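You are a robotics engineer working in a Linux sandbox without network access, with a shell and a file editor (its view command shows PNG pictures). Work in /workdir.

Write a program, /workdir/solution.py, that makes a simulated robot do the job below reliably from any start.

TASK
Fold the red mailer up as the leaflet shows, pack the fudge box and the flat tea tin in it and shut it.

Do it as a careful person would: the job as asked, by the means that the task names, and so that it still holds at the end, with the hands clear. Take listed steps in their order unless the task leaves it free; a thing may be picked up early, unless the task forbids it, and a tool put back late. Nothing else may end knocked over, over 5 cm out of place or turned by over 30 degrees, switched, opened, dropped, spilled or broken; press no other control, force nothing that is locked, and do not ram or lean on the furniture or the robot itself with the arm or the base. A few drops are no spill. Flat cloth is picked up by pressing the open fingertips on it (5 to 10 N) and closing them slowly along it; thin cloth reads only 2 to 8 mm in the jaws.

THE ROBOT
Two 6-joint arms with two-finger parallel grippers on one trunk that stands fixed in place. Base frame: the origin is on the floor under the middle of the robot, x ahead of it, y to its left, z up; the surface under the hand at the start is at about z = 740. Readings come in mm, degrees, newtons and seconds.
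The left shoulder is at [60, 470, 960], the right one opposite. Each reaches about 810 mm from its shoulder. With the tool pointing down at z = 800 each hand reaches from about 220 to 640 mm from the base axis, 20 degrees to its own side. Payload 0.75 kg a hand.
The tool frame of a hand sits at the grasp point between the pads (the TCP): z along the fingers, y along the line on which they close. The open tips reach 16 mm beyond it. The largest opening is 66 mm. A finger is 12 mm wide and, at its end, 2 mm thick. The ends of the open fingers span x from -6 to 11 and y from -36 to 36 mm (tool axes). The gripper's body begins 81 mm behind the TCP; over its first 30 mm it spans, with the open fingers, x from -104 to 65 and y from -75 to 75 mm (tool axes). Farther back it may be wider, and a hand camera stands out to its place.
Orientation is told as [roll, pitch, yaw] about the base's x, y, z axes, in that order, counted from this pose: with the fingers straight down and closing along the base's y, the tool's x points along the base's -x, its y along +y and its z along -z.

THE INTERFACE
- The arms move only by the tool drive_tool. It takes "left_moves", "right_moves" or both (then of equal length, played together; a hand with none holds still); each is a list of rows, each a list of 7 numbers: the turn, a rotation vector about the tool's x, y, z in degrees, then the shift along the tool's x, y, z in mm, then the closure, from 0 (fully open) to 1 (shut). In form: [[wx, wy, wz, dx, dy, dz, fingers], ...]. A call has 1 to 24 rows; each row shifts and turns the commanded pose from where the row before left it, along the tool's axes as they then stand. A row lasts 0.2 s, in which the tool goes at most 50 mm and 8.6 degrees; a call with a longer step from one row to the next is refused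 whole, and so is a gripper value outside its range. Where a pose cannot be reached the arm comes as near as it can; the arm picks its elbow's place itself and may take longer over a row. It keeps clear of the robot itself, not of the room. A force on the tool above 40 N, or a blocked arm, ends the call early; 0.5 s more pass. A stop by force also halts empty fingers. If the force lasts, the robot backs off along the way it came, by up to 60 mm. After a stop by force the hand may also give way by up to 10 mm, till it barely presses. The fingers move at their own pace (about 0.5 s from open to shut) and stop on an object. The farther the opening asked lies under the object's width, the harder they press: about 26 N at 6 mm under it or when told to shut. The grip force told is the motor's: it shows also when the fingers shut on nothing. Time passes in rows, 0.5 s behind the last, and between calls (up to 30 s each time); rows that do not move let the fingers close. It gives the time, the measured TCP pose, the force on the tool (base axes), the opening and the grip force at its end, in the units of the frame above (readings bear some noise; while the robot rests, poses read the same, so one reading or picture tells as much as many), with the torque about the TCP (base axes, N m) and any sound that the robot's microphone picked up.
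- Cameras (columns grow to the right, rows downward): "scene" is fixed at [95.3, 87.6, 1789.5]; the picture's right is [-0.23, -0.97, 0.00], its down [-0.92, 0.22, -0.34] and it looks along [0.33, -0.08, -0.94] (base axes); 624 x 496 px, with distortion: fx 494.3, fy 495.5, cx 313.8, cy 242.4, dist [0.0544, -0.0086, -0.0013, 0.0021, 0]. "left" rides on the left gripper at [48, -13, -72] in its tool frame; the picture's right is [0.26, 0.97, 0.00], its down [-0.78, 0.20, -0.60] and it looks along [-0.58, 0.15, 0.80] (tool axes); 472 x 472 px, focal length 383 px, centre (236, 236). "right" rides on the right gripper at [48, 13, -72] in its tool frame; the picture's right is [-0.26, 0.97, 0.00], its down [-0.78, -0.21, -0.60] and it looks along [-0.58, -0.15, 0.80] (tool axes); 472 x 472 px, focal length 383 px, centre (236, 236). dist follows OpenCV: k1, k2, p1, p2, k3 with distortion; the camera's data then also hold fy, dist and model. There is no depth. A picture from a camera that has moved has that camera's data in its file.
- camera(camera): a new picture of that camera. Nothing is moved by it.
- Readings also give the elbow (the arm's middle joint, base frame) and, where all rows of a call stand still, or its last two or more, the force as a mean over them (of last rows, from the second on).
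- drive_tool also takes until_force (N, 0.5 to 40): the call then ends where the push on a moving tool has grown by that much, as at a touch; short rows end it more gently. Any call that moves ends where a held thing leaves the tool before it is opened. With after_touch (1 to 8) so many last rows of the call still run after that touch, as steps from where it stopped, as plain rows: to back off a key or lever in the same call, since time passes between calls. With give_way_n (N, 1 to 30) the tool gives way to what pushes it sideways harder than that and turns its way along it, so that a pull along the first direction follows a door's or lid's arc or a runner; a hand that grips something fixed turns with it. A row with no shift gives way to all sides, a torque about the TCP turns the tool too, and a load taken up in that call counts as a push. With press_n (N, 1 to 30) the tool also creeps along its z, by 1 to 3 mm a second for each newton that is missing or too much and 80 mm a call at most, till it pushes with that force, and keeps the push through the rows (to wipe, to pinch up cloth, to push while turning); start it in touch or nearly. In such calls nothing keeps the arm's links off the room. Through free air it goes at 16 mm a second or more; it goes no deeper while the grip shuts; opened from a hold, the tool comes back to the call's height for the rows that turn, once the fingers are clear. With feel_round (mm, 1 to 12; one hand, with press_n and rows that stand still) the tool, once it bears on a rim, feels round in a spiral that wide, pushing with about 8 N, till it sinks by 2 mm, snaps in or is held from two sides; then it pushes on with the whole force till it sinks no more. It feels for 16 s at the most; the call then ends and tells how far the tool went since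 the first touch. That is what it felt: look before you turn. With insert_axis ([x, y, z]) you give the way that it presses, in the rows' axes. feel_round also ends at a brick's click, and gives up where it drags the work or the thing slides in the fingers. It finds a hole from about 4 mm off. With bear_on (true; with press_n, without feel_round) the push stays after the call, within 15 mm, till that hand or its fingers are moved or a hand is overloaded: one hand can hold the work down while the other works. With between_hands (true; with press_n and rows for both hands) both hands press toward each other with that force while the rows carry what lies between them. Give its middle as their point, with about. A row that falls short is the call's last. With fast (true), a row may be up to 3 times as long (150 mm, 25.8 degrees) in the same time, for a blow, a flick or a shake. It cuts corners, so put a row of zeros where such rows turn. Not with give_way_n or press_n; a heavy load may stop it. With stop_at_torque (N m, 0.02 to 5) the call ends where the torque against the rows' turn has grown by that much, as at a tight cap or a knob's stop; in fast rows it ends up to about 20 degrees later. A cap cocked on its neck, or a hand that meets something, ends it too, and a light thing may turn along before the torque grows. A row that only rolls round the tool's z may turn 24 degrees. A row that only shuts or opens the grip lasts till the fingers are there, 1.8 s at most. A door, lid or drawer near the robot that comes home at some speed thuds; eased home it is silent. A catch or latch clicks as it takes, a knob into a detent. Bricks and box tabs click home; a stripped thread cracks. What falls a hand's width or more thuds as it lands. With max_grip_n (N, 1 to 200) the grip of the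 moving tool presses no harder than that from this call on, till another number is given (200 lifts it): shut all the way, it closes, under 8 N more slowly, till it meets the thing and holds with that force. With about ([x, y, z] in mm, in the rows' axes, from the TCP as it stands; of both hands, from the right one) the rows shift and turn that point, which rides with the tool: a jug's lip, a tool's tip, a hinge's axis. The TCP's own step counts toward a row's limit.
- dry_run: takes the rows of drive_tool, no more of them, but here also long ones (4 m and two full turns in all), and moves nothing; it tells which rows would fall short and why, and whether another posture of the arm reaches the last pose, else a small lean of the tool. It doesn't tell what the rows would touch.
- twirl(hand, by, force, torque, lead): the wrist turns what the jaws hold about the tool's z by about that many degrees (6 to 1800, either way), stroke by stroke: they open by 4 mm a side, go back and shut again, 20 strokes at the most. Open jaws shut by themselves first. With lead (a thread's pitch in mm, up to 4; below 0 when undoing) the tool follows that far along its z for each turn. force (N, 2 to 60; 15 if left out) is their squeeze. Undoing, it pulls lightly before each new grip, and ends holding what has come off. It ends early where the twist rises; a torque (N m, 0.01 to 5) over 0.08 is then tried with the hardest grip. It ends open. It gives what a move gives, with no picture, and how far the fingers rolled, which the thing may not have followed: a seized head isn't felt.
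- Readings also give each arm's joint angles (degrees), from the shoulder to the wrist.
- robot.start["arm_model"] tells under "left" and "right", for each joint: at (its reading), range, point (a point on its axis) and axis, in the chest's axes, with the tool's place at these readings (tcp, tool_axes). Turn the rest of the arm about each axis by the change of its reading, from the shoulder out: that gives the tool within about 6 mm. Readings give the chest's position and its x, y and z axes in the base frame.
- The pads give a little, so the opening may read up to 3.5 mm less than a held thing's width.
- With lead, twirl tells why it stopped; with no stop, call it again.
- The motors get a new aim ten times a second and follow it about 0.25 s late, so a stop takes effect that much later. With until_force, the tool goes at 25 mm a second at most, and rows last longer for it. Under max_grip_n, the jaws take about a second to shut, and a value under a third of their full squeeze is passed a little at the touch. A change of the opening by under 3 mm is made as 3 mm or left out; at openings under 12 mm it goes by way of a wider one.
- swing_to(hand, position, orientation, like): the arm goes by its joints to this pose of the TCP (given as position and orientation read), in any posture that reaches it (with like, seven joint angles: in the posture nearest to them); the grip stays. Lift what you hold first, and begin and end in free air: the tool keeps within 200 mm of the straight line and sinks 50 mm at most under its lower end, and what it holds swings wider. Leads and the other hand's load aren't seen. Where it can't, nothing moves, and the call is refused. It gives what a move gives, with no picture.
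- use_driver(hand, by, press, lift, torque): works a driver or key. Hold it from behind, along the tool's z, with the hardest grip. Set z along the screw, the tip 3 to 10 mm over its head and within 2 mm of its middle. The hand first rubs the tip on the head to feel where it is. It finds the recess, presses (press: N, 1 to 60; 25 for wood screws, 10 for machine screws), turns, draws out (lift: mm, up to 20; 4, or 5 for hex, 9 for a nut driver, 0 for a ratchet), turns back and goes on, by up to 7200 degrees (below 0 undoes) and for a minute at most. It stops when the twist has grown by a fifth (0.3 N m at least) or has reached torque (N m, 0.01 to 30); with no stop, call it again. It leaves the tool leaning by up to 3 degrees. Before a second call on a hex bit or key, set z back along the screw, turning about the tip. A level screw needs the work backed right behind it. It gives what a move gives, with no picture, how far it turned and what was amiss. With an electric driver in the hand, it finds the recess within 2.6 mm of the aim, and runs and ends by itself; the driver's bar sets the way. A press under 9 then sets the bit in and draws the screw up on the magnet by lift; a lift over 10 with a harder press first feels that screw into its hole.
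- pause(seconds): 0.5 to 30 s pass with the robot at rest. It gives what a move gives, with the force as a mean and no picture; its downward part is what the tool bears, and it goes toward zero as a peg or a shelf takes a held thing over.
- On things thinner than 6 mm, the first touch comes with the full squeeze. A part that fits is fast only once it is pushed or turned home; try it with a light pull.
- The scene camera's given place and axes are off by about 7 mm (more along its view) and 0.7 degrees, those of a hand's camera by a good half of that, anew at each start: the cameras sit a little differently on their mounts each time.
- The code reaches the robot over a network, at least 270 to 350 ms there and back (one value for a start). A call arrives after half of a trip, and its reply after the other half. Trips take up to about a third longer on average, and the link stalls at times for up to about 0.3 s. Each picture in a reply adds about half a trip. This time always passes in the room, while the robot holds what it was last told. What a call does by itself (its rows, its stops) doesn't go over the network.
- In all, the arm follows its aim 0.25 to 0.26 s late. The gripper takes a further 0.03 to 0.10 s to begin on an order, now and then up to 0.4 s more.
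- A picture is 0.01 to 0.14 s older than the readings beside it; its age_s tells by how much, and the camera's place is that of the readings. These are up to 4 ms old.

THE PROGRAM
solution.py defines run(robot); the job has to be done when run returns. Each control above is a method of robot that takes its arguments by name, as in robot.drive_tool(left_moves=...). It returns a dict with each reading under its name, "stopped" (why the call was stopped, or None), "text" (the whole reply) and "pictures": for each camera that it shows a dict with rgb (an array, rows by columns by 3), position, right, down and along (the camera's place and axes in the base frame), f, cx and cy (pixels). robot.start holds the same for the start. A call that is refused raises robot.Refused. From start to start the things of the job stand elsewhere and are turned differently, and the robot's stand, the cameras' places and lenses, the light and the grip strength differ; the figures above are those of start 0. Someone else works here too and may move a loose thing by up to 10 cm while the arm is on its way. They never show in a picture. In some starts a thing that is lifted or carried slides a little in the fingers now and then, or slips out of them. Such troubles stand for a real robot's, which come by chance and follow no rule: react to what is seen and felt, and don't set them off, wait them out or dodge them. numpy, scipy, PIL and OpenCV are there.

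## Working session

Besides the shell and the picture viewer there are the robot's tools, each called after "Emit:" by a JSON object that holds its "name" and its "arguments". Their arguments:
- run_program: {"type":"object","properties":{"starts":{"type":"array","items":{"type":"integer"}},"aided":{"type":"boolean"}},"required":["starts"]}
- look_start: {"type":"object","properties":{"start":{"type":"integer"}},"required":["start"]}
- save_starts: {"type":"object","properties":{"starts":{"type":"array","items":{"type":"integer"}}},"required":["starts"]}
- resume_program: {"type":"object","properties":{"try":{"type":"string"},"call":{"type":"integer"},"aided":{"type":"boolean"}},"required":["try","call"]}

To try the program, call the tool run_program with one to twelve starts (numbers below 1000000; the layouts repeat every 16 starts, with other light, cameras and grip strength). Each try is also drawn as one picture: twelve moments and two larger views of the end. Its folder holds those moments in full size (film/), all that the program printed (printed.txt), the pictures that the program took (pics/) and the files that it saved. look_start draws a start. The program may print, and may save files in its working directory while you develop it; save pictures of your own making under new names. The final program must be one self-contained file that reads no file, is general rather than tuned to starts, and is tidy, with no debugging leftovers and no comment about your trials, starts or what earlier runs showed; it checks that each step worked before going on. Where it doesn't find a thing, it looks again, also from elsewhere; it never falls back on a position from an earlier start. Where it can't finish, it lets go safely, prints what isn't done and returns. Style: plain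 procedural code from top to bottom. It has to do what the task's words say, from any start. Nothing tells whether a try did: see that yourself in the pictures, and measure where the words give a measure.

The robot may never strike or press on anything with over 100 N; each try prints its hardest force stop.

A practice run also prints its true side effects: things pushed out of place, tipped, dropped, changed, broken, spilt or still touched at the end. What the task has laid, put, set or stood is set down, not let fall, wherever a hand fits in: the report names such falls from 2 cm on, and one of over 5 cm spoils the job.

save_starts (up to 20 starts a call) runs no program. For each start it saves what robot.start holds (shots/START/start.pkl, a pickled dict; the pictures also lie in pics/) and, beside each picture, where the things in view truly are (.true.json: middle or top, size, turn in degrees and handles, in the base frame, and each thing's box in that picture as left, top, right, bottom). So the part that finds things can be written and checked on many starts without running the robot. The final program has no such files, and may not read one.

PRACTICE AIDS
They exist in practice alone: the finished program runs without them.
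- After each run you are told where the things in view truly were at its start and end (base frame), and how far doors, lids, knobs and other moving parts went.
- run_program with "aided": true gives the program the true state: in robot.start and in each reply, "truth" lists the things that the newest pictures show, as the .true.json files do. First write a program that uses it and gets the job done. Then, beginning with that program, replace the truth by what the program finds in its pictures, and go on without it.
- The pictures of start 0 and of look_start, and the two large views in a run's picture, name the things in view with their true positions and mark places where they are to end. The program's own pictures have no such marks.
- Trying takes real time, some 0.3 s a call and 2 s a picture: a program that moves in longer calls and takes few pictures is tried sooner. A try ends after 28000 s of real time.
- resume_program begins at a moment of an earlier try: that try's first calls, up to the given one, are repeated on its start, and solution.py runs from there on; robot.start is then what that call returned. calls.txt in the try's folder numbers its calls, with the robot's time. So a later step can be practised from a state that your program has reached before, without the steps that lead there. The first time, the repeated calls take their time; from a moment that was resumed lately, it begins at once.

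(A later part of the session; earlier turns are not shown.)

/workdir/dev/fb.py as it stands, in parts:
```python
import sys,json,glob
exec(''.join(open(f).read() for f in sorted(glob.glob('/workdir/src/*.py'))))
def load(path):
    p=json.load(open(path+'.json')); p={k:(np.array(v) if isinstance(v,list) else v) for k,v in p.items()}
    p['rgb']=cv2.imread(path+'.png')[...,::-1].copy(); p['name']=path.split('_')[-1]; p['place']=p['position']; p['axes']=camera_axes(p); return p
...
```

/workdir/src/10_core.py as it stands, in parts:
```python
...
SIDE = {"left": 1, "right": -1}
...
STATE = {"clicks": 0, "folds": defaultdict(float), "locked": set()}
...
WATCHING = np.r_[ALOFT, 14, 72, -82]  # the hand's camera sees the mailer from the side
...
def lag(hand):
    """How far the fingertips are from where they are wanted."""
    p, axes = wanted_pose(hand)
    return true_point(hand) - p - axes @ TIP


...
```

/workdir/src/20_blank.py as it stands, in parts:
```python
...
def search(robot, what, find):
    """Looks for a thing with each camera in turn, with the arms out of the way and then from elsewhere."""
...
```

```bash
cd /workdir && cat src/50_walls.py src/60_rolls.py; grep -n -B14 -A24 "AGAIN" runs/091_start1007/log.txt | cut -c1-210
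```

```text
# ---------------------------------------------------------------- front and back wall

# For wall angles of 0, 30, 60, 90, 120, 140 and 160: the ear's angle, and the fingers' slant within the ear's plane.
WALL_ANGLES = [0, 30, 60, 90, 120, 140, 160]
EAR_GRIPS = {"front": ([45, 40, 25, 0, -12, -24, -34], [0, 15, 32, 45, 45, 42, 37], -1, [0, 0, 0, 90, 50, -50]),
             "back": ([45, 40, 25, 0, -20, -30, -35], [0, 15, 28, 30, 30, 28, 24], 1, [0, 0, 0, -110, -50, 150])}


def ear_grip(wall, angle, ear=None, gap=None, down=0.0):
    """The right hand on a wall's right ear, close to the ear's crease."""
    ears, slants, flip, _ = EAR_GRIPS[wall]
    slant, name = np.interp(angle, WALL_ANGLES, slants), f"right {wall} ear"
    folds = {wall: angle, name: np.interp(angle, WALL_ANGLES, ears) if ear is None else ear}
    (pivot, up, _), out = crease(wall, folds), crease(name, folds)[1]
    axes = tool(-out * cos(slant) - up * sin(slant), flip * (out * sin(slant) - up * cos(slant)))
    return spot(pivot + [85, 0, 0] + 42 * up + 11 * out, axes, gap=gap, push=-down * UP)


def raise_wall(robot, wall, top=150.0):
    """Takes a wall by its ear and bends it far enough over that it springs back to about upright."""
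    name, folds = f"right {wall} ear", STATE["folds"]
    bring_to(robot, BLANK_PLACE, [8, 14, 6])
    hold = hold_down(robot, "left", [25, -4, CARD], (22, -2, 180))
    say("hold", "left")
    check_hold(robot, "left", wall, name)
    for tries in range(4):
        if folds[wall] > 25 or folds[name] > 35:
            break
        if tries == 3:
            raise Failed(f"the {name} does not come up")
        prise_up(robot, "right", name, 46.8, 67 * PANELS[wall][1] + [0, 3, 0], [0, -1, 0], 12)
        folds[name] = 45.0
        lift_off(robot, ["right"], 50)
        check_hold(robot, "left", name)
    start, middle = max(folds[wall], 0.0), max(folds[wall], 60.0)
    grip = ear_grip(wall, start, folds[name], 17.0)
    travel(robot, "right", shifted(grip, 50 * UP, 55), EAR_GRIPS[wall][3])
    move(robot, {"right": [shifted(grip, back=55)]}, step=12, rest=0)
    move(robot, {"right": [grip]}, step=6)
    say("around", "right")
    move(robot, {"right": [dict(grip, gap=0.0)]}, step=2, rest=3)
    say(f"grip {opening('right')}", "right")
    check_grip("right", name)
    move(robot, {"right": [ear_grip(wall, a, down=a / 12) for a in np.linspace(start, middle, 11)[1:]]}, step=5)
    folds.update({wall: 60, name: 25})
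    say("60", "right")
    lift_off(robot, ["left"], 14)
    outside = shifted(hold, [-160, 0, 0])
    move(robot, {"left": [shifted(outside, 14 * UP)]}, step=20, rest=0)
    move(robot, {"left": [outside, dict(outside, push=-9 * UP)]}, step=4)
    say("outside", "left")
    move(robot, {"right": [ear_grip(wall, a, down=np.interp(a, [120, top], [5, 10])) for a in np.linspace(middle, top, 16)[1:]]},
         step=5, rest=3)
    dwell(robot, 12)
    folds.update({wall: top, name: -25})
    say("over", SIDE)
    move(robot, {"right": [ear_grip(wall, a, down=4) for a in np.linspace(top, 98, 8)[1:]]}, step=6)
    folds.update({wall: 85, name: 3})
    say("back", "right")
    grip = ear_grip(wall, 90, gap=24.0)
    move(robot, {"right": [grip, shifted(grip, back=70)]}, step=8, rest=0)
    move(robot, {"right": [shifted(grip, [40, 0, 70], 70)]}, step=15, rest=0)
    lift_off(robot, ["left"])
    watch(robot, SIDE, wall, name)
    return folds[wall] > 81


# ---------------------------------------------------------------- the double side walls

def side_parts(hand):
    return [f"{hand} {part}" for part in ("outer", "top", "inner")]


def inner_grip(hand, angles, slope=None, gap=None, down=0.0):
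    """The jaws on the inner wall of a side whose three creases are at `angles`, with the fingers at `slope` to the table."""
    slope = sum(angles) if slope is None else slope
    pivot, way, _ = crease(f"{hand} inner", dict(zip(side_parts(hand), angles)))
    axes = tool(own(hand, [-cos(slope), 0.14, -sin(slope)]), [0, -1, 0])
    return spot(pivot + [0, -14, 0] + 42 * way, axes, TIP - 16 * UP, gap, -down * UP)


def lift_side(robot, hand):
    """Prises an inner wall off the table, takes it and stands the outer wall up by it."""
    names, folds = side_parts(hand), STATE["folds"]
    for tries in range(4):
        if sum(folds[part] for part in names) > 25:
            break
        if tries == 3:
            raise Failed(f"the {hand} inner wall does not come up")
        prise_up(robot, hand, names[2], 55.7, [0, -30, 0], [0, 1, 0], 9)
        folds.update(zip(names, (5, 20, 20)))
        say("prised", hand)
        lift_off(robot, [hand], 50)
        check_hold(robot, OTHER[hand], *names)
        say("seen")
    angles = [folds[part] for part in names]
    grip = inner_grip(hand, angles, max(sum(angles), 55), 28.0)
    travel(robot, hand, shifted(grip, 25 * UP, 50))
    move(robot, {hand: [shifted(grip, back=40), grip]}, step=7)
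    say("around", hand, grip["at"])
    squeeze(robot, hand, 0.0)
    say(f"grip {opening(hand)}", hand, grip["at"])
    check_grip(hand, "inner wall")
    move(robot, {hand: [inner_grip(hand, angles, down=angles[0] / 30) for angles in np.linspace([5, 25, 25], [90, 0, 0], 11)]}, rest=2)
    say("lifted", hand, grip["at"])
    folds.update(zip(names, (43, 16, 16)))
    grip = inner_grip(hand, [43, 16, 16], gap=24.0)
    move(robot, {hand: [inner_grip(hand, angles) for angles in np.linspace([78, 4, 4], [43, 16, 16], 4)] + [grip]}, step=7, rest=2)
    say("back", hand, grip["at"])
    move(robot, {hand: [shifted(grip, back=45)]}, step=10, rest=0)


def grip_front(robot, hand):
    """Holds the mailer down by its front wall, with the wall upright."""
    axes = leaning(hand, 24, 0, 180)
    pivot, up, _ = crease("front", STATE["folds"])
    grip = spot(pivot + own(hand, [42, 0, 0]) + 40 * up, axes, gap=36.0)
    travel(robot, hand, shifted(grip, 70 * UP))
    STATE["folds"]["front"] = 90.0
    upright = spot(pivot + own(hand, [42, 0, 40]), axes, gap=0.0)
    move(robot, {hand: [grip, upright]}, step=7, rest=3)
    check_grip(hand, "front wall")
    move(robot, {hand: [dict(upright, push=-10 * UP)]})


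def straighten_back(robot, hand):
    """Draws the back wall upright by a folded ear, so that an inner wall can pass it."""
    name, route = f"{hand} back ear", []
    for angle in (STATE["folds"]["back"], 93):
        folds = {"back": angle, name: 88}
        (pivot, up, _), out = crease("back", folds), crease(name, folds)[1]
        route.append(spot(pivot + own(hand, [85, 0, 0]) + 30 * up + 34 * out, leaning(hand, angle - 60, -88, 90), gap=0.0))
    travel(robot, hand, shifted(route[0], back=70, gap=30.0))
    move(robot, {hand: [dict(route[0], gap=30.0), route[0]]}, step=7, rest=3)
    check_grip(hand, name)
    STATE["folds"]["back"] = 93.0
    move(robot, {hand: [route[1], dict(route[1], push=-10 * UP)]}, step=4, swing=4)
    say("straight", hand)
    let_go(robot, hand)
    STATE["folds"]["back"] = 85.0
    watch(robot, SIDE, "back")


# The way of the inner fingertip over a side wall. Columns: its distance from the mailer's middle and its height, the
# tool's lean outward and to the front, the push inward and downward, and the opening. Bearing close to the crease, the
# fingertip draws the narrow wall top along, which would else leave the whole fold to the inner wall's crease.
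ROLL_WAY = [(160, 52, 15, 8, 0, 0, 17.5), (136, 53, 15, 8, 1, 0, 17.5), (113.5, 66, 20, 5, 1, 0, 17.5),
            (97, 69, 24, 2, 1, 0, 17.5), (84, 69.2, 27, 1, 3, 1.5, 17.5), (77.5, 65.2, 27, 1, 4, 5, 17.5),
            (74, 59, 27, 1, 3, 6, 17.5), (74.5, 54, 27, 1, 1, 6, 17.5), (74.5, 47, 20, 4, 0, 6, 17.5),
            (69, 33, 8, 10, 0, 2, 23.0), (65, 16, 0, 16, 0, 0, 25.0), (84.5, 16, 0, 16, 0, 0, 0.0)]
# A wall that has been rolled in and has sprung out again is stood up by the outer finger.
SECOND_ROLL_WAY = [(112, 58, 21, 5, 0, 0, 52.0), (80, 63, 23, 3, 1, 0, 52.0), (46, 65, 25, 2, 2, 0, 50.0),
                   (66, 64, 27, 1, 2, 0, 27.0), (77, 60, 27, 1, 2, 6, 15.0)] + ROLL_WAY[7:]
# One that stands, with its tab not quite home, is taken from above.
STANDING_WAY = [(72, z, 0, 16, 0, 0, 26.0) for z in (78, 50, 16)] + ROLL_WAY[-1:]


def astride(hand, x, z, outward, frontward, inward, down, gap):
    lean = rot_x(frontward) @ rot_y(END[hand] * outward)
    axes = tool(lean @ -UP, lean @ [0, 1, 0])
    return spot(own(hand, [x, max(-6 - 0.35 * z, -24), z]), axes, finger_tip(axes, own(hand, [-1, 0, 0]), gap), gap,
                own(hand, [-inward, 0, -down]))


def pinch_side(robot, hand):
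    """Wipes an inner wall down with the open jaws, pinches it against the outer one and lets go again."""
    outer, top, inner = (STATE["folds"][part] for part in side_parts(hand))
    way = ROLL_WAY if top + inner < 62 else SECOND_ROLL_WAY if outer < 80 else STANDING_WAY
    route = [astride(hand, *row) for row in way]
    travel(robot, hand, shifted(route[0], back=40))
    move(robot, {hand: route[:2]}, step=8, rest=0)
    say("at", hand, route[0]["at"])
    move(robot, {hand: [route[2]]}, step=4)
    say(f"roll 2 gap {opening(hand)}", hand, route[2]["at"])
    sunk = np.clip(lag(hand)[2], -6, 6)
    for row, goal in enumerate(route[3:], 3):
        goal = dict(goal, point=goal["point"] - (row < 7) * sunk * UP)
        move(robot, {hand: [goal]}, step=4)
        say(f"roll {row} gap {opening(hand)}", hand, goal["at"])
        if row in (6, 7) and np.linalg.norm(force_on(hand)) > 17:  # the fingertip has wedged in the crease
            move(robot, {hand: [astride(hand, 74, 64 - sunk, 27, 1, 0, 0, 17.5)]}, step=2)
            move(robot, {hand: [goal]}, step=4)
            say(f"hopped {row}", hand, goal["at"])
        if lag(hand)[2] > 12 or np.linalg.norm(force_on(hand)) > 27:
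            move(robot, {hand: [shifted(here(hand)), shifted(astride(hand, *ROLL_WAY[4]), 25 * UP, gap=30.0)]}, rest=0)
            raise Failed(f"the {hand} inner wall does not go down")
    squeeze(robot, hand, 0.0)
    say(f"shut {opening(hand)}", hand)
    limit_grip(robot, hand, 7)
    say(f"light {opening(hand)} {STATE['reply'][hand + '_grasp_force']}", hand)
    for z, down in ((14, 5), (11, 10), (9, 13)):
        move(robot, {hand: [astride(hand, 84.5, z, 0, 16, 0, down, 0.0)]}, step=1.5, rest=2)
        say(f"slide {opening(hand)} {STATE['reply'][hand + '_grasp_force']}", hand)
    limit_grip(robot, hand)
    move(robot, {hand: [astride(hand, 72, z, 0, 16, 0, 0, 26.0) for z in (15, 78)]}, step=8, rest=0)


def press_top(robot, hand):
    """Presses with the edge of the shut fingertips across a side wall's top, so that its tab goes home."""
    top = spot(own(hand, [81, -6, 62]), leaning(hand, 18, -95, 55), gap=0.0)
    move(robot, {hand: [shifted(top, 20 * UP), shifted(top, 10 * UP)]}, step=8, swing=8, rest=0)
    say("above", hand)
    move(robot, {hand: [top, dict(top, push=-13 * UP)]}, step=4, rest=2)
    say("pressed", hand)
    move(robot, {hand: [shifted(top), shifted(top, 60 * UP)]}, step=10, rest=0)


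def roll_side(robot, hand):
    """Stands a side wall up and rolls its inner wall in, until the tab clicks into its slot."""
    folds, holder, names = STATE["folds"], OTHER[hand], side_parts(hand)
    place_tray(robot)
    if folds["back"] < 84 and folds[f"{holder} outer"] < 20:
        straighten_back(robot, holder)
    grip_front(robot, holder)
    say("hold", holder)
    check_hold(robot, holder)
    if folds[names[0]] < 25:
        lift_side(robot, hand)
        check_hold(robot, holder, *names)
        if folds[names[0]] < 25:
            raise Failed(f"the {hand} side wall has not come up")
    clicks, stood = STATE["clicks"], folds[names[0]] >= 80
    pinch_side(robot, hand)
    press_top(robot, hand)
    folds.update(zip(names, (90, 92, 88)), back=89)
    say("rolled", hand)
    let_go(robot, holder)
    watch(robot, SIDE, *names)
    if folds[names[0]] < 80 or not (stood or STATE["clicks"] > clicks):
        return False
    held = {"front": 90.0, "back": 90.0, f"{hand} front ear": 90.0, f"{hand} back ear": 90.0, **dict(zip(names, (89.5, 93.0, 86.0)))}
    folds.update(held)
    STATE["locked"].update(held)
    return True
117-[341 925s] light 9.0 8.9 r:[ 81.8 -11.6  16.8] e[-2.7 -0.   0.8] F[-5.  2. -1.] | B=83 F=88 Lbe=84 Lfe=87 Rbe=90 Rfe=90 Rin=109 Rout=90 Rtop=71 box 385 3 741 yaw -86 tilt 0
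118-[342 927s] slide 9.0 8.3 r:[ 81.8 -11.2  15.4] e[-2.7 -0.3  1.4] F[ 3. -5. 12.] | B=83 F=88 Lbe=84 Lfe=87 Rbe=90 Rfe=90 Rin=102 Rout=90 Rtop=78 box 385 3 741 yaw -86 tilt 0
119-   ## 343 {'heard': 'click'}
120-[343 928s] slide 9.0 6.1 r:[ 81.9 -10.9   9.5] e[-2.6 -1.  -1.5] F[-1. -1. 15.] | B=88 F=88 Lbe=84 Lfe=87 Rbe=89 Rfe=89 Rin=99 Rout=90 Rtop=82 box 385 4 741 yaw -86 tilt 0
121-[344 930s] slide 9.0 6.4 r:[ 81.8 -10.4   8.3] e[-2.7 -1.2 -0.7] F[-0. -1. 18.] | B=88 F=88 Lbe=84 Lfe=87 Rbe=89 Rfe=89 Rin=99 Rout=90 Rtop=82 box 385 4 741 yaw -86 tilt 0
122-[347 938s] above r:[82.8 -6.8 69.2] e[ 1.8 -0.8 -2.8] F[1. 0. 1.] | B=88 F=88 Lbe=84 Lfe=87 Rbe=89 Rfe=89 Rin=99 Rout=90 Rtop=80 box 384 3 742 yaw -86 tilt 0
123-[348 940s] pressed r:[81.  -6.1 62.7] e[-0.  -0.1  0.7] F[-1. -1. 24.] | B=88 F=88 Lbe=84 Lfe=87 Rbe=90 Rfe=90 Rin=85 Rout=90 Rtop=95 box 384 3 741 yaw -86 tilt 0
124-[349 943s] rolled r:[ 82.4  -4.9 118.2] e[ 1.4  1.1 -3.8] F[-0. -0. -2.] | F=88 Lbe=84 Lfe=87 Rbe=89 Rfe=89 Rin=85 Rout=90 Rtop=94 box 384 4 742 yaw -86 tilt 0
125-   ~~ 357 agree 0.88 box [380.    6.5 -86.3] err [ 0.5  1.3 -0.3] Rout=90(90) Rtop=93(94) Rin=88(85)
126-[357 964s] DONE rolling the right side wall in | Lbe=84 Lfe=87 Rfe=89 Rin=85 Rout=90 Rtop=94 box 383 3 741 yaw -86 tilt 0
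127-[361 984s] hold r:[ 41.1 -52.2  36.7] e[-0.9 -0.7 -4.8] F[-3.  4. 18.] | B=89 F=89 Lbe=84 Lfe=87 Rbe=89 Rfe=89 Rin=85 Rout=90 Rtop=94 box 383 4 742 yaw -86 tilt 0
128-   ~~ 363 agree 0.89 box [380.2   6.6 -85.8] err [0.6 0.6 0.1] 
129-[366 995s] table l:[-217.5  -34.5    0.2] e[-3.8 -4.5  0.3] F[-11.  -8.  28.] | B=89 F=89 Lbe=84 Lfe=87 Rbe=89 Rin=85 Rout=90 Rtop=94 box 383 3 742 yaw -86 tilt 0
130-   !! 367 stopped in row 4 (left hand): the force on the tool passed its limit at 40 N (the readings are from after the stop); the commanded pose is now the mea
131:[367 997s] AGAIN rolling the left side wall in a move was stopped (stopped in row 4 (left hand): the force on the tool passed its limit at 40 N (the readings are from after the stop); the commanded pose is 
132-   ~~ 379 agree 0.89 box [379.6   6.8 -86.1] err [ 0.8  0.8 -0.2] 
133-[383 1046s] hold r:[ 41.9 -53.2  38.7] e[-0.1 -1.7 -2.8] F[-2.  1. 17.] | B=89 F=90 Lbe=84 Lfe=87 Rbe=89 Rfe=89 Rin=85 Rout=90 Rtop=94 box 382 5 742 yaw -86 tilt 0
134-   ~~ 385 agree 0.88 box [379.    7.1 -86. ] err [ 0.8  0.8 -0. ] 
135-[388 1056s] table l:[-222.9  -36.4    0.1] e[-9.3 -6.4  0.1] F[-8. -8. 22.] | B=89 F=90 Lfe=87 Rbe=89 Rin=85 Rout=90 Rtop=94 box 382 4 742 yaw -86 tilt 0
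136-[389 1058s] edge l:[-207.9  -34.     0.7] e[ 0.8 -4.   0.7] F[-6. -4.  4.] | B=89 F=90 Lbe=84 Lfe=87 Rbe=89 Rin=85 Rout=90 Rtop=94 box 382 4 742 yaw -86 tilt 0
137-[390 1064s] top l:[-156.9  -34.4   52.6] e[-13.3  -4.4 -10.2] F[-4. -2.  1.] | B=89 F=90 Lbe=84 Lfe=87 Lin=12 Lout=8 Ltop=59 Rbe=89 Rin=85 Rout=90 Rtop=94 box 382 3 742 yaw -86 tilt 0
138-[391 1066s] prised l:[-126.8  -30.8   78.9] e[-7.1 -0.8 -2.8] F[-1. -0. -3.] | B=89 F=90 Lbe=84 Lfe=87 Lin=9 Lout=23 Ltop=52 Rbe=89 Rin=85 Rout=90 Rtop=94 box 382 3 742 yaw -86 tilt 0
139-   ~~ 396 agree 0.88 box [379.3   5.5 -86.4] err [ 0.4  0.4 -0.3] Lout=5(4) Ltop=14 Lin=14
140-[396 1074s] seen | B=89 F=90 Lbe=84 Lfe=87 Lout=4 Rbe=89 Rin=85 Rout=90 Rtop=94 box 382 3 742 yaw -86 tilt 0
141-[399 1088s] around l:[-194.1  -16.8   27.8] e[-6.4 -2.8 -3.7] F[-2. -1.  2.] | B=89 F=90 Lbe=84 Lfe=87 Lout=3 Ltop=24 Rbe=89 Rin=85 Rout=90 Rtop=94 box 382 3 742 yaw -86 tilt 0
142-[400 1090s] grip 3.5 l:[-183.   -15.7   36.8] e[ 4.6 -1.7  5.3] F[ 2. -5. 14.] | B=89 F=90 Lbe=84 Lfe=87 Lin=34 Ltop=13 Rbe=89 Rin=85 Rout=90 Rtop=94 box 382 3 742 yaw -86 tilt 0
143-[402 1097s] lifted l:[-93.9 -14.6 111.8] e[-5.9 -0.6  3.3] F[-7. -5. 15.] | F=90 Lbe=88 Lfe=89 Lin=-14 Lout=80 Ltop=28 Rbe=89 Rin=85 Rout=90 Rtop=94 box 382 3 741 yaw -87 tilt 0
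144-[403 1102s] back l:[-152.8  -15.6   84.5] e[-7.8 -1.6 -3. ] F[ 3.  3. -1.] | B=89 F=90 Lbe=84 Lfe=89 Lout=37 Ltop=28 Rbe=89 Rin=85 Rout=90 Rtop=94 box 382 3 742 yaw -86 tilt 0
145-   ~~ 408 agree 0.87 box [379.4   4.7 -86.4] err [ 0.8 -0.2 -0.3] Lout=38(37) Ltop=15 Lin=15
146-[411 1123s] at l:[-141.6  -26.2   50.1] e[-5.6 -2.2 -2.9] F[-3. -2.  0.] | B=89 F=90 Lbe=85 Lfe=89 Lin=4 Lout=50 Ltop=33 Rbe=89 Rin=85 Rout=90 Rtop=94 box 382 3 742 yaw -86 tilt 0
147-[412 1126s] roll 2 gap 17.0 l:[-118.7  -25.8   61.8] e[-5.2 -1.8 -4.2] F[-2. -2. -0.] | B=89 F=90 Lbe=87 Lfe=89 Lin=3 Lout=62 Ltop=31 Rbe=89 Rin=85 Rout=90 Rtop=94 box 382 3 742 yaw -86 tilt 0
148-[413 1128s] roll 3 gap 17.0 l:[-103.3  -25.5   68.6] e[-6.3 -1.5 -4.5] F[-3. -3.  0.] | B=89 F=90 Lbe=88 Lfe=89 Lin=3 Lout=75 Ltop=31 Rbe=89 Rin=85 Rout=90 Rtop=94 box 382 3 742 yaw -86 tilt 0
149-[414 1129s] roll 4 gap 17.0 l:[-89.1 -24.9  69.4] e[-5.1 -0.9 -3.9] F[-2. -1.  1.] | B=89 F=90 Lbe=89 Lfe=89 Lin=3 Lout=87 Ltop=31 Rbe=89 Rin=85 Rout=90 Rtop=94 box 382 3 742 yaw -86 tilt 0
150-[415 1131s] roll 5 gap 17.0 l:[-82.7 -25.8  65.3] e[-5.2 -1.8 -4. ] F[-5. -1.  8.] | B=89 F=90 Lbe=90 Lfe=90 Lin=3 Lout=90 Ltop=56 Rbe=89 Rin=85 Rout=90 Rtop=94 box 382 3 741 yaw -86 tilt 0
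151-[416 1132s] roll 6 gap 16.6 l:[-80.2 -25.8  59.6] e[-6.2 -1.8 -3.5] F[-9. -2. 12.] | B=89 F=90 Lbe=90 Lfe=90 Lin=3 Lout=90 Ltop=99 Rbe=89 Rin=85 Rout=90 Rtop=94 box 382 2 741 yaw -86 tilt 0
152-[417 1134s] roll 7 gap 17.3 l:[-79.9 -25.4  59.1] e[-5.4 -1.4  5.1] F[-9. -5. 25.] | B=89 F=90 Lbe=90 Lfe=90 Lin=8 Lout=91 Ltop=101 Rbe=89 Rin=85 Rout=90 Rtop=94 box 382 2 741 yaw -86 tilt 0
153-[419 1139s] hopped 7 l:[-77.4 -25.1  56.1] e[-2.9 -1.1  2.1] F[-0. -0. 16.] | B=89 F=90 Lbe=89 Lfe=89 Lin=24 Lout=88 Ltop=100 Rbe=89 Rin=85 Rout=90 Rtop=94 box 382 2 741 yaw -86 tilt 0
154-[420 1141s] roll 8 gap 18.2 l:[-76.5 -25.9  44.8] e[-2.  -3.4 -2.2] F[ 3. -1.  8.] | B=89 F=90 Lbe=89 Lfe=89 Lin=61 Lout=89 Ltop=99 Rbe=89 Rin=85 Rout=90 Rtop=94 box 382 2 741 yaw -86 tilt 0
155-[421 1142s] roll 9 gap 21.8 l:[-69.7 -22.6  31.4] e[-0.7 -5.  -1.6] F[ 1. -3.  4.] | B=89 F=90 Lbe=89 Lfe=89 Lin=62 Lout=89 Ltop=98 Rbe=89 Rin=85 Rout=90 Rtop=94 box 382 2 741 yaw -86 tilt 0
```

```bash
cd /workdir && sed -n 140,200p src/40_acts.py; grep -h -E "\] (table|edge|top) " runs/091*/log.txt runs/07[68]*/log.txt | python3 -c "
import sys,re,numpy as np,collections
np.set_printoptions(precision=1,suppress=True,linewidth=200)
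D=collections.defaultdict(list)
for l in sys.stdin:
    m=re.search(r'\] (\w+) (\w):\[([^\]]*)\] e\[([^\]]*)\] F\[([^\]]*)\]',l)
    p,e,F=[np.array(m.group(i).split(),float) for i in (3,4,5)]
    if m.group(1)=='table': D[(m.group(2),'side' if abs(p[0])>190 else 'ear'+('f' if p[1]<0 else 'b'))].append([*p,*e,*F,np.linalg.norm(F)])
for k,v in D.items(): v=np.array(v); print(k,len(v)); print(np.percentile(v,[5,50,95,100],axis=0))
"; grep -h "!!" runs/091*/log.txt runs/07[68]*/log.txt runs/06[03]*/log.txt | grep -c force;  grep -h -B1 "!!.*force" runs/091*/log.txt runs/07[68]*/log.txt | grep -v '!!\|^--' | cut -c1-110
```

```text
def prise_up(robot, hand, name, length, beside, x, force):
    """Butts an upright fingertip against the edge of a flat panel and lets friction take the panel up."""
    pivot, out, _ = crease(name, bent(name, 0))
    axes = tool(-UP - 0.14 * out, x)
    at = finger_tip(axes, out, 44)
    edge = (pivot + beside + out * length) * [1, 1, 0]
    travel(robot, hand, spot(edge + 6 * out + 70 * UP, axes, at, 44.0))
    move(robot, {hand: [spot(edge + 6 * out + 8 * UP, axes, at)]}, step=15, rest=0)
    move(robot, {hand: [spot(edge + 5 * out, axes, at, push=-7 * UP)]}, step=3)
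    say("table", hand, at)
    move(robot, {hand: [spot(edge, axes, at, push=-force * out - 3 * UP)]}, step=2)
    say("edge", hand, at)
    beside = beside + out * np.clip((tip_place(hand, at) - edge) @ out, -4, 1)
    route = []
    for angle in np.linspace(0, 95, 12)[1:]:
        pivot, way, face = crease(name, bent(name, angle))
        route.append(spot(pivot + beside + way * length - face, axes, at, push=-force * cos(angle) * out - 5 * sin(angle) * UP))
    move(robot, {hand: route}, step=7, rest=0)
    say("top", hand, at)
    move(robot, {hand: [spot(pivot + beside + way * (length + 16), axes, at)]}, step=6)


def let_go(robot, hand, gap=30.0):
    p, axes = wanted_pose(hand)
    goal = station(p + axes @ TIP, axes)
    move(robot, {hand: [goal, dict(goal, gap=gap)]}, step=3, rest=2)
    move(robot, {hand: [shifted(goal, 30 * UP, 50)]}, step=10, rest=0)
('r', 'earf') 43
[[138.2 -69.9   0.1   1.4  -5.9   0.1   5.   -9.   15.   16.6]
 [139.9 -68.3   0.7   3.1  -4.3   0.7   7.   -7.   19.   21.5]
 [142.2 -66.1   2.2   5.4  -2.1   2.2   9.   -5.   25.8  28.5]
 [145.  -65.5   2.3   8.2  -1.5   2.3  10.   -4.   29.   32.3]]
('r', 'earb') 37
[[137.4  64.6  -0.1   0.6  -5.4  -0.1   3.  -11.2  12.   14.2]
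 [138.8  67.    0.8   2.   -3.    0.8   5.   -7.   16.   18.4]
 [140.5  69.7   2.5   3.7  -0.3   2.5   8.   -3.8  21.   24.1]
 [140.9  70.6   2.8   4.1   0.6   2.8   9.   -3.   25.   28.9]]
('r', 'side') 35
[[214.7 -35.1   0.1   1.   -5.1   0.1   5.   -9.6  17.7  19.2]
 [216.2 -33.5   0.6   2.5  -3.5   0.6   7.   -7.   21.   23.3]
 [217.3 -31.4   2.6   3.6  -1.4   2.6   9.   -4.7  24.   26.8]
 [217.4 -31.2   2.7   3.7  -1.2   2.8   9.   -3.   25.   28.3]]
('l', 'side') 34
[[-217.3  -34.1   -0.1   -3.6   -4.1   -0.   -11.3  -11.    20.    21.9]
 [-215.   -32.7    0.5   -1.3   -2.7    0.5   -9.    -8.    24.    27. ]
 [-213.8  -31.1    1.    -0.1   -1.1    1.1   -6.7   -6.    28.3   32.1]
 [-213.2  -30.8    1.3    0.5   -0.8    1.4   -6.    -4.    30.    34.8]]
20
[82 178s] drag 0.0 2.0 l:[-113.  -100.8    4.7] e[-0.6  0.   0.9] F[0. 5. 9.] r:[ 68.9 -54.9   5.2] e[0.1 4.3 
[151 338s] table r:[144.3 -68.6   1.2] e[ 7.5 -4.6  1.2] F[ 9. -8. 26.] |  box 342 5 741 yaw -78 tilt 0
   ~~ 183 agree 0.92 box [340.9   3.1 -78.1] err [-0.3  0.5 -0.2] Rfe=39(40)
[250 615s] over l:[-183.    -5.5    4.9] e[-1.1 -1.5  0. ] F[-15.  -5.  33.] r:[100.2 -23.   29.4] e[ 5.6 -5.2
[366 995s] table l:[-217.5  -34.5    0.2] e[-3.8 -4.5  0.3] F[-11.  -8.  28.] | B=89 F=89 Lbe=84 Lfe=87 Rbe=89
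[435 1193s] roll 7 gap 17.1 l:[-78.8 -23.   58. ] e[-4.3  1.   4. ] F[-18.  -6.  24.] | B=89 F=90 Lbe=96 Lfe=9
[332 936s] roll 7 gap 17.6 r:[ 78.4 -20.3  61.4] e[3.9 3.7 7.4] F[15. -3. 29.] | B=83 F=90 Lbe=86 Lfe=88 Rbe=9
[428 1196s] roll 5 gap 16.0 l:[-86.5 -21.8  63.7] e[-9.   2.2 -2.8] F[-27.  -8.  22.] | B=89 F=90 Lbe=117 Lfe=
[362 1034s] roll 5 gap 15.5 l:[-86.1 -22.   64.4] e[-8.6  2.  -2.1] F[-23.  -7.  17.] | B=88 F=90 Lbe=112 Lfe=
[153 408s] 60 r:[98.4 66.2 34.4] e[ 3.5 -2.3 -5.8] F[-1.  4. -1.] | B=52 F=87 Lfe=-12 Rbe=25 box 341 19 741 ya
[101 255s] drag 0.0 0.0 l:[-59.9 149.1   3.7] e[-2.1 -1.  -0.1] F[-10.   1.  15.] r:[ -8.5 -47.9   5.3] e[ 1.7
[399 1158s] roll 6 gap 17.1 l:[-70.1 -22.7  70.4] e[3.9 1.3 8.5] F[-12.  -8.  22.] | B=89 F=89 Lbe=94 Lfe=94 L
[482 1386s] roll 6 gap 16.2 l:[-67.1 -24.4  70.3] e[ 6.9 -0.4  6.8] F[-3. -3. 17.] | B=89 F=90 Lbe=90 Lfe=90 L
[98 238s] drag 0.2 0.0 l:[-64.2 138.2   3.7] e[-3.4 -1.5 -0. ] F[-9. -1. 12.] r:[ 32.3 -38.8   4.8] e[-0.5 -2.
[379 1055s] roll 6 gap 17.1 l:[-66.5 -25.2  70.3] e[ 7.5 -1.2  6.3] F[-7. -6. 19.] | B=89 F=90 Lbe=90 Lfe=90 L
```

```bash
cd /workdir && cat > dev/lagw.py <<'E'
import sys,pickle,glob,re
exec(''.join(open(f).read() for f in sorted(glob.glob('/workdir/src/*.py'))))
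np.set_printoptions(precision=1,suppress=True,linewidth=200)
for d in sys.argv[1:]:
    ev=[(int(m.group(1)),'!!'+('F' if 'force' in m.group(0) else 'h')+m.group(2)[0]) for m in re.finditer(r'!! (\d+) .*?\((left|right).*',open(d+'/log.txt').read())]
    for f in glob.glob(d+'/v*.set'):
        s=pickle.load(open(f,'rb'))
        if s['tag']!='survey': continue
        STATE.update(s['state']); t=''
        if all(np.abs(STATE[h]['want']-WATCHING).max()<.1 for h in SIDE):
            ev.append((int(f.split('/v')[-1][:-4]),' '.join(h[0]+str(lag(h).round().astype(int)).replace(' ',',').replace(',,',',').replace('[,','[') for h in SIDE)))
    print(d[-9:],' | '.join(f'{e[1]}' for e in sorted(ev)))
E
python3 dev/lagw.py runs/091_start1002 runs/091_start1007 runs/091_start1006 runs/091_start2003 runs/078_start71 runs/078_start66
```

```text
start1002 l[-3,0,-8] r[-2,0,-7] | !!Fr | l[-2,-1,-4] r[1,-4,-2] | l[2,-3,-1] r[-1,-5,-5] | l[2,-3,-1] r[0,-5,-5] | !!Fr | l[-2,2,-2] r[-3,-6,-1] | !!Fr | l[-4,1,-3] r[0,-3,5] | l[-1,-1,0] r[-4,-4,1] | !!Fl | l[2,2,3] r[1,0,-6] | l[1,2,5] r[2,1,-9] | l[1,2,2] r[6,2,-3] | l[0,1,3] r[-2,0,1] | l[-1,1,6] r[-1,-2,-2] | l[-3,3,-1] r[-1,-2,0] | l[-2,1,1] r[-2,-3,-1] | l[-3,0,-8] r[-1,-1,-6] | l[-2,3,-1] r[-2,0,-8] | l[-1,2,-3] r[-1,-1,1] | l[-2,2,-2] r[-2,-1,-2] | l[-1,1,-2] r[-2,-2,-1] | l[2,1,2] r[-2,0,-2] | l[-1,3,-2] r[-1,-2,0] | l[-2,1,0] r[1,-2,2] | l[-3,3,-2] r[1,-1,1]
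start1007 l[-1,0,-6] r[-2,1,-6] | l[1,1,6] r[-1,-1,-1] | l[1,2,5] r[-1,-1,-1] | l[2,2,6] r[0,-2,4] | l[1,2,8] r[-2,-2,-2] | l[1,2,8] r[0,0,0] | l[0,3,11] r[-1,-3,-3] | l[-4,3,4] r[-1,-2,0] | l[-1,2,1] r[-1,-1,-2] | l[-2,1,-7] r[-2,0,-7] | l[-3,4,0] r[-3,0,-9] | !!hr | l[-2,3,-1] r[-4,0,-3] | !!Fl | l[1,4,5] r[-4,-2,-4] | l[-4,6,-1] r[-2,-2,-5] | l[-4,5,-1] r[-2,-3,-6] | l[0,4,6] r[-1,-1,-6] | l[0,4,8] r[-1,-1,-8] | l[-1,6,4] r[-1,-1,0] | l[-2,1,0] r[1,-1,3] | l[-3,2,0] r[1,-2,3]
start1006 l[-4,1,-7] r[-3,0,-7] | l[1,1,2] r[-2,-2,-2] | l[0,1,5] r[1,-3,2] | l[0,1,8] r[-1,-4,-1] | l[1,1,7] r[-3,-1,0] | l[1,2,9] r[-1,-2,-4] | l[-2,2,0] r[-1,0,-1] | l[-2,-1,0] r[-2,-2,-2] | l[-3,-1,-8] r[-2,0,-7] | l[-2,2,-2] r[-2,0,-9] | l[-1,2,-2] r[-1,0,-2] | l[-2,0,-2] r[-2,-4,-3] | l[-4,1,-3] r[0,0,1] | l[1,0,1] r[-2,1,2] | l[-1,0,3] r[-5,-1,-5] | l[0,-1,1] r[0,-2,2] | l[-1,2,2] r[0,-1,2] | l[0,3,-1] r[0,0,2]
start2003 l[-3,1,-8] r[-3,0,-5] | l[0,2,3] r[-4,-2,2] | l[0,3,3] r[-3,-3,2] | l[0,3,4] r[0,-1,6] | l[1,2,3] r[-2,-1,1] | l[0,3,5] r[-2,-2,-1] | l[-3,4,0] r[-2,-1,2] | l[-1,0,2] r[-2,-2,0] | l[-2,0,-6] r[-2,-1,-7] | l[-2,2,-1] r[-3,-1,-10] | l[-2,2,-2] r[-1,-3,2] | l[-4,1,-1] r[-2,-2,0] | l[-4,0,-2] r[0,-2,3] | l[0,0,3] r[-4,-2,0] | l[-1,-1,3] r[-1,0,2] | l[-1,1,1] r[1,-1,2] | !!hl | l[-2,2,-1] r[1,-2,2]
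8_start71 l[-3,0,-8] r[-2,0,-8] | l[-3,4,0] r[0,-1,1] | !!Fl | l[1,2,2] r[0,-2,-6] | l[-2,3,-3] r[1,-3,-5] | l[1,2,2] r[0,-4,-4] | l[0,2,4] r[4,-3,-1] | l[-1,2,6] r[1,-4,-5] | l[-1,4,6] r[-2,-1,1] | l[-1,4,8] r[-3,-3,-2] | l[-5,5,1] r[-2,-1,0] | l[-1,1,2] r[-2,-2,-1] | l[-3,0,-8] r[-3,-2,-7] | l[-4,2,0] r[-3,0,-8] | l[-3,3,-3] r[-3,-3,0] | l[-1,3,-3] r[-2,-2,-2] | l[-1,2,5] r[0,-1,2] | l[2,1,10] r[-3,-2,-2] | l[2,2,10] r[0,-2,1] | l[-1,2,2] r[-1,-3,1] | l[-3,2,1] r[0,-3,5]
8_start66 l[-1,0,-8] r[-2,-1,-10] | !!Fl | l[-2,3,-3] r[-1,-2,-5] | l[-1,4,-3] r[-1,-3,-4] | l[1,3,1] r[-2,-3,-3] | l[0,4,5] r[1,-3,2] | l[0,4,8] r[-3,-3,-2] | l[0,5,8] r[-1,-2,0] | l[-1,5,11] r[-1,-2,-1] | l[-4,5,3] r[-1,0,1] | l[0,1,1] r[-2,-2,-1] | l[-1,0,-7] r[-2,0,-8] | l[-1,3,0] r[-3,0,-9] | l[-1,2,-1] r[-3,-4,0] | l[-2,3,-1] r[-3,-3,2] | l[-1,2,-3] r[-3,-3,0] | l[0,1,-1] r[-2,-2,-2] | l[0,-1,-3] r[-2,-3,-2] | l[3,-1,3] r[-4,-2,-2] | l[4,0,3] r[-1,0,2] | l[-1,1,0] r[1,-2,3] | l[-3,2,0] r[1,-1,4]
```

```bash
cd /workdir && ls && wc -l src/*.py && cat dev/b.sh && cat dev/final.py && cat dev/sum.sh
```

```text
__pycache__
dev
final_082.py
pics
runs
shots
solution.py
src
src_064
src_076
src_082
start0
  402 src/10_core.py
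  309 src/20_blank.py
   44 src/30_model.py
  173 src/35_survey.py
  167 src/40_acts.py
  101 src/45_place.py
   67 src/50_walls.py
   51 src/55_ears.py
  169 src/60_rolls.py
   91 src/65_items.py
  142 src/70_pack.py
  172 src/80_lid.py
   83 src/90_run.py
 1971 total
#!/bin/bash
cd /workdir; cat src/*.py dev/harness.py "$@" > solution.py; python3 -m py_compile solution.py && echo built
import glob,re,ast
text=''.join(open(f).read() for f in sorted(glob.glob('/workdir/src/*.py')))
text=''.join(l for l in text.splitlines(True) if not re.match(r'\s+say(_plain|_fit)?\(',l))
assert 'say' not in re.findall(r'\w+',text)
ast.parse(text)
open('/workdir/solution.py','w').write(text)
print(len(text.splitlines()),'lines; longest',sorted(len(l) for l in text.splitlines())[-8:])
tree=ast.parse(text)
names=[n.id for n in ast.walk(tree) if isinstance(n,ast.Name) and isinstance(n.ctx,ast.Load)]
for n in tree.body:
    for d in ([n.name] if isinstance(n,(ast.FunctionDef,ast.ClassDef)) else [t.id for a in getattr(n,'targets',[]) for t in ast.walk(a) if isinstance(t,ast.Name)]):
        if d not in names: print('unused',d)
    if isinstance(n,ast.FunctionDef):
        used={m.id for m in ast.walk(n) if isinstance(m,ast.Name) and isinstance(m.ctx,ast.Load)}
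        for m in ast.walk(n):
            v=m.id if isinstance(m,ast.Name) and isinstance(m.ctx,ast.Store) else m.arg if isinstance(m,ast.arg) else None
            if v and v!='_' and v not in used: print('unused local',n.name,v)
#!/bin/bash
# summary of a batch
for d in runs/$1_start*; do echo "$d: $(grep -c 'DONE' $d/log.txt) done; $(tail -1 $d/printed.txt | cut -c1-150)"; grep -E "AGAIN|!!|resync" $d/log.txt | grep -v "held thing" | cut -c1-150; done
```

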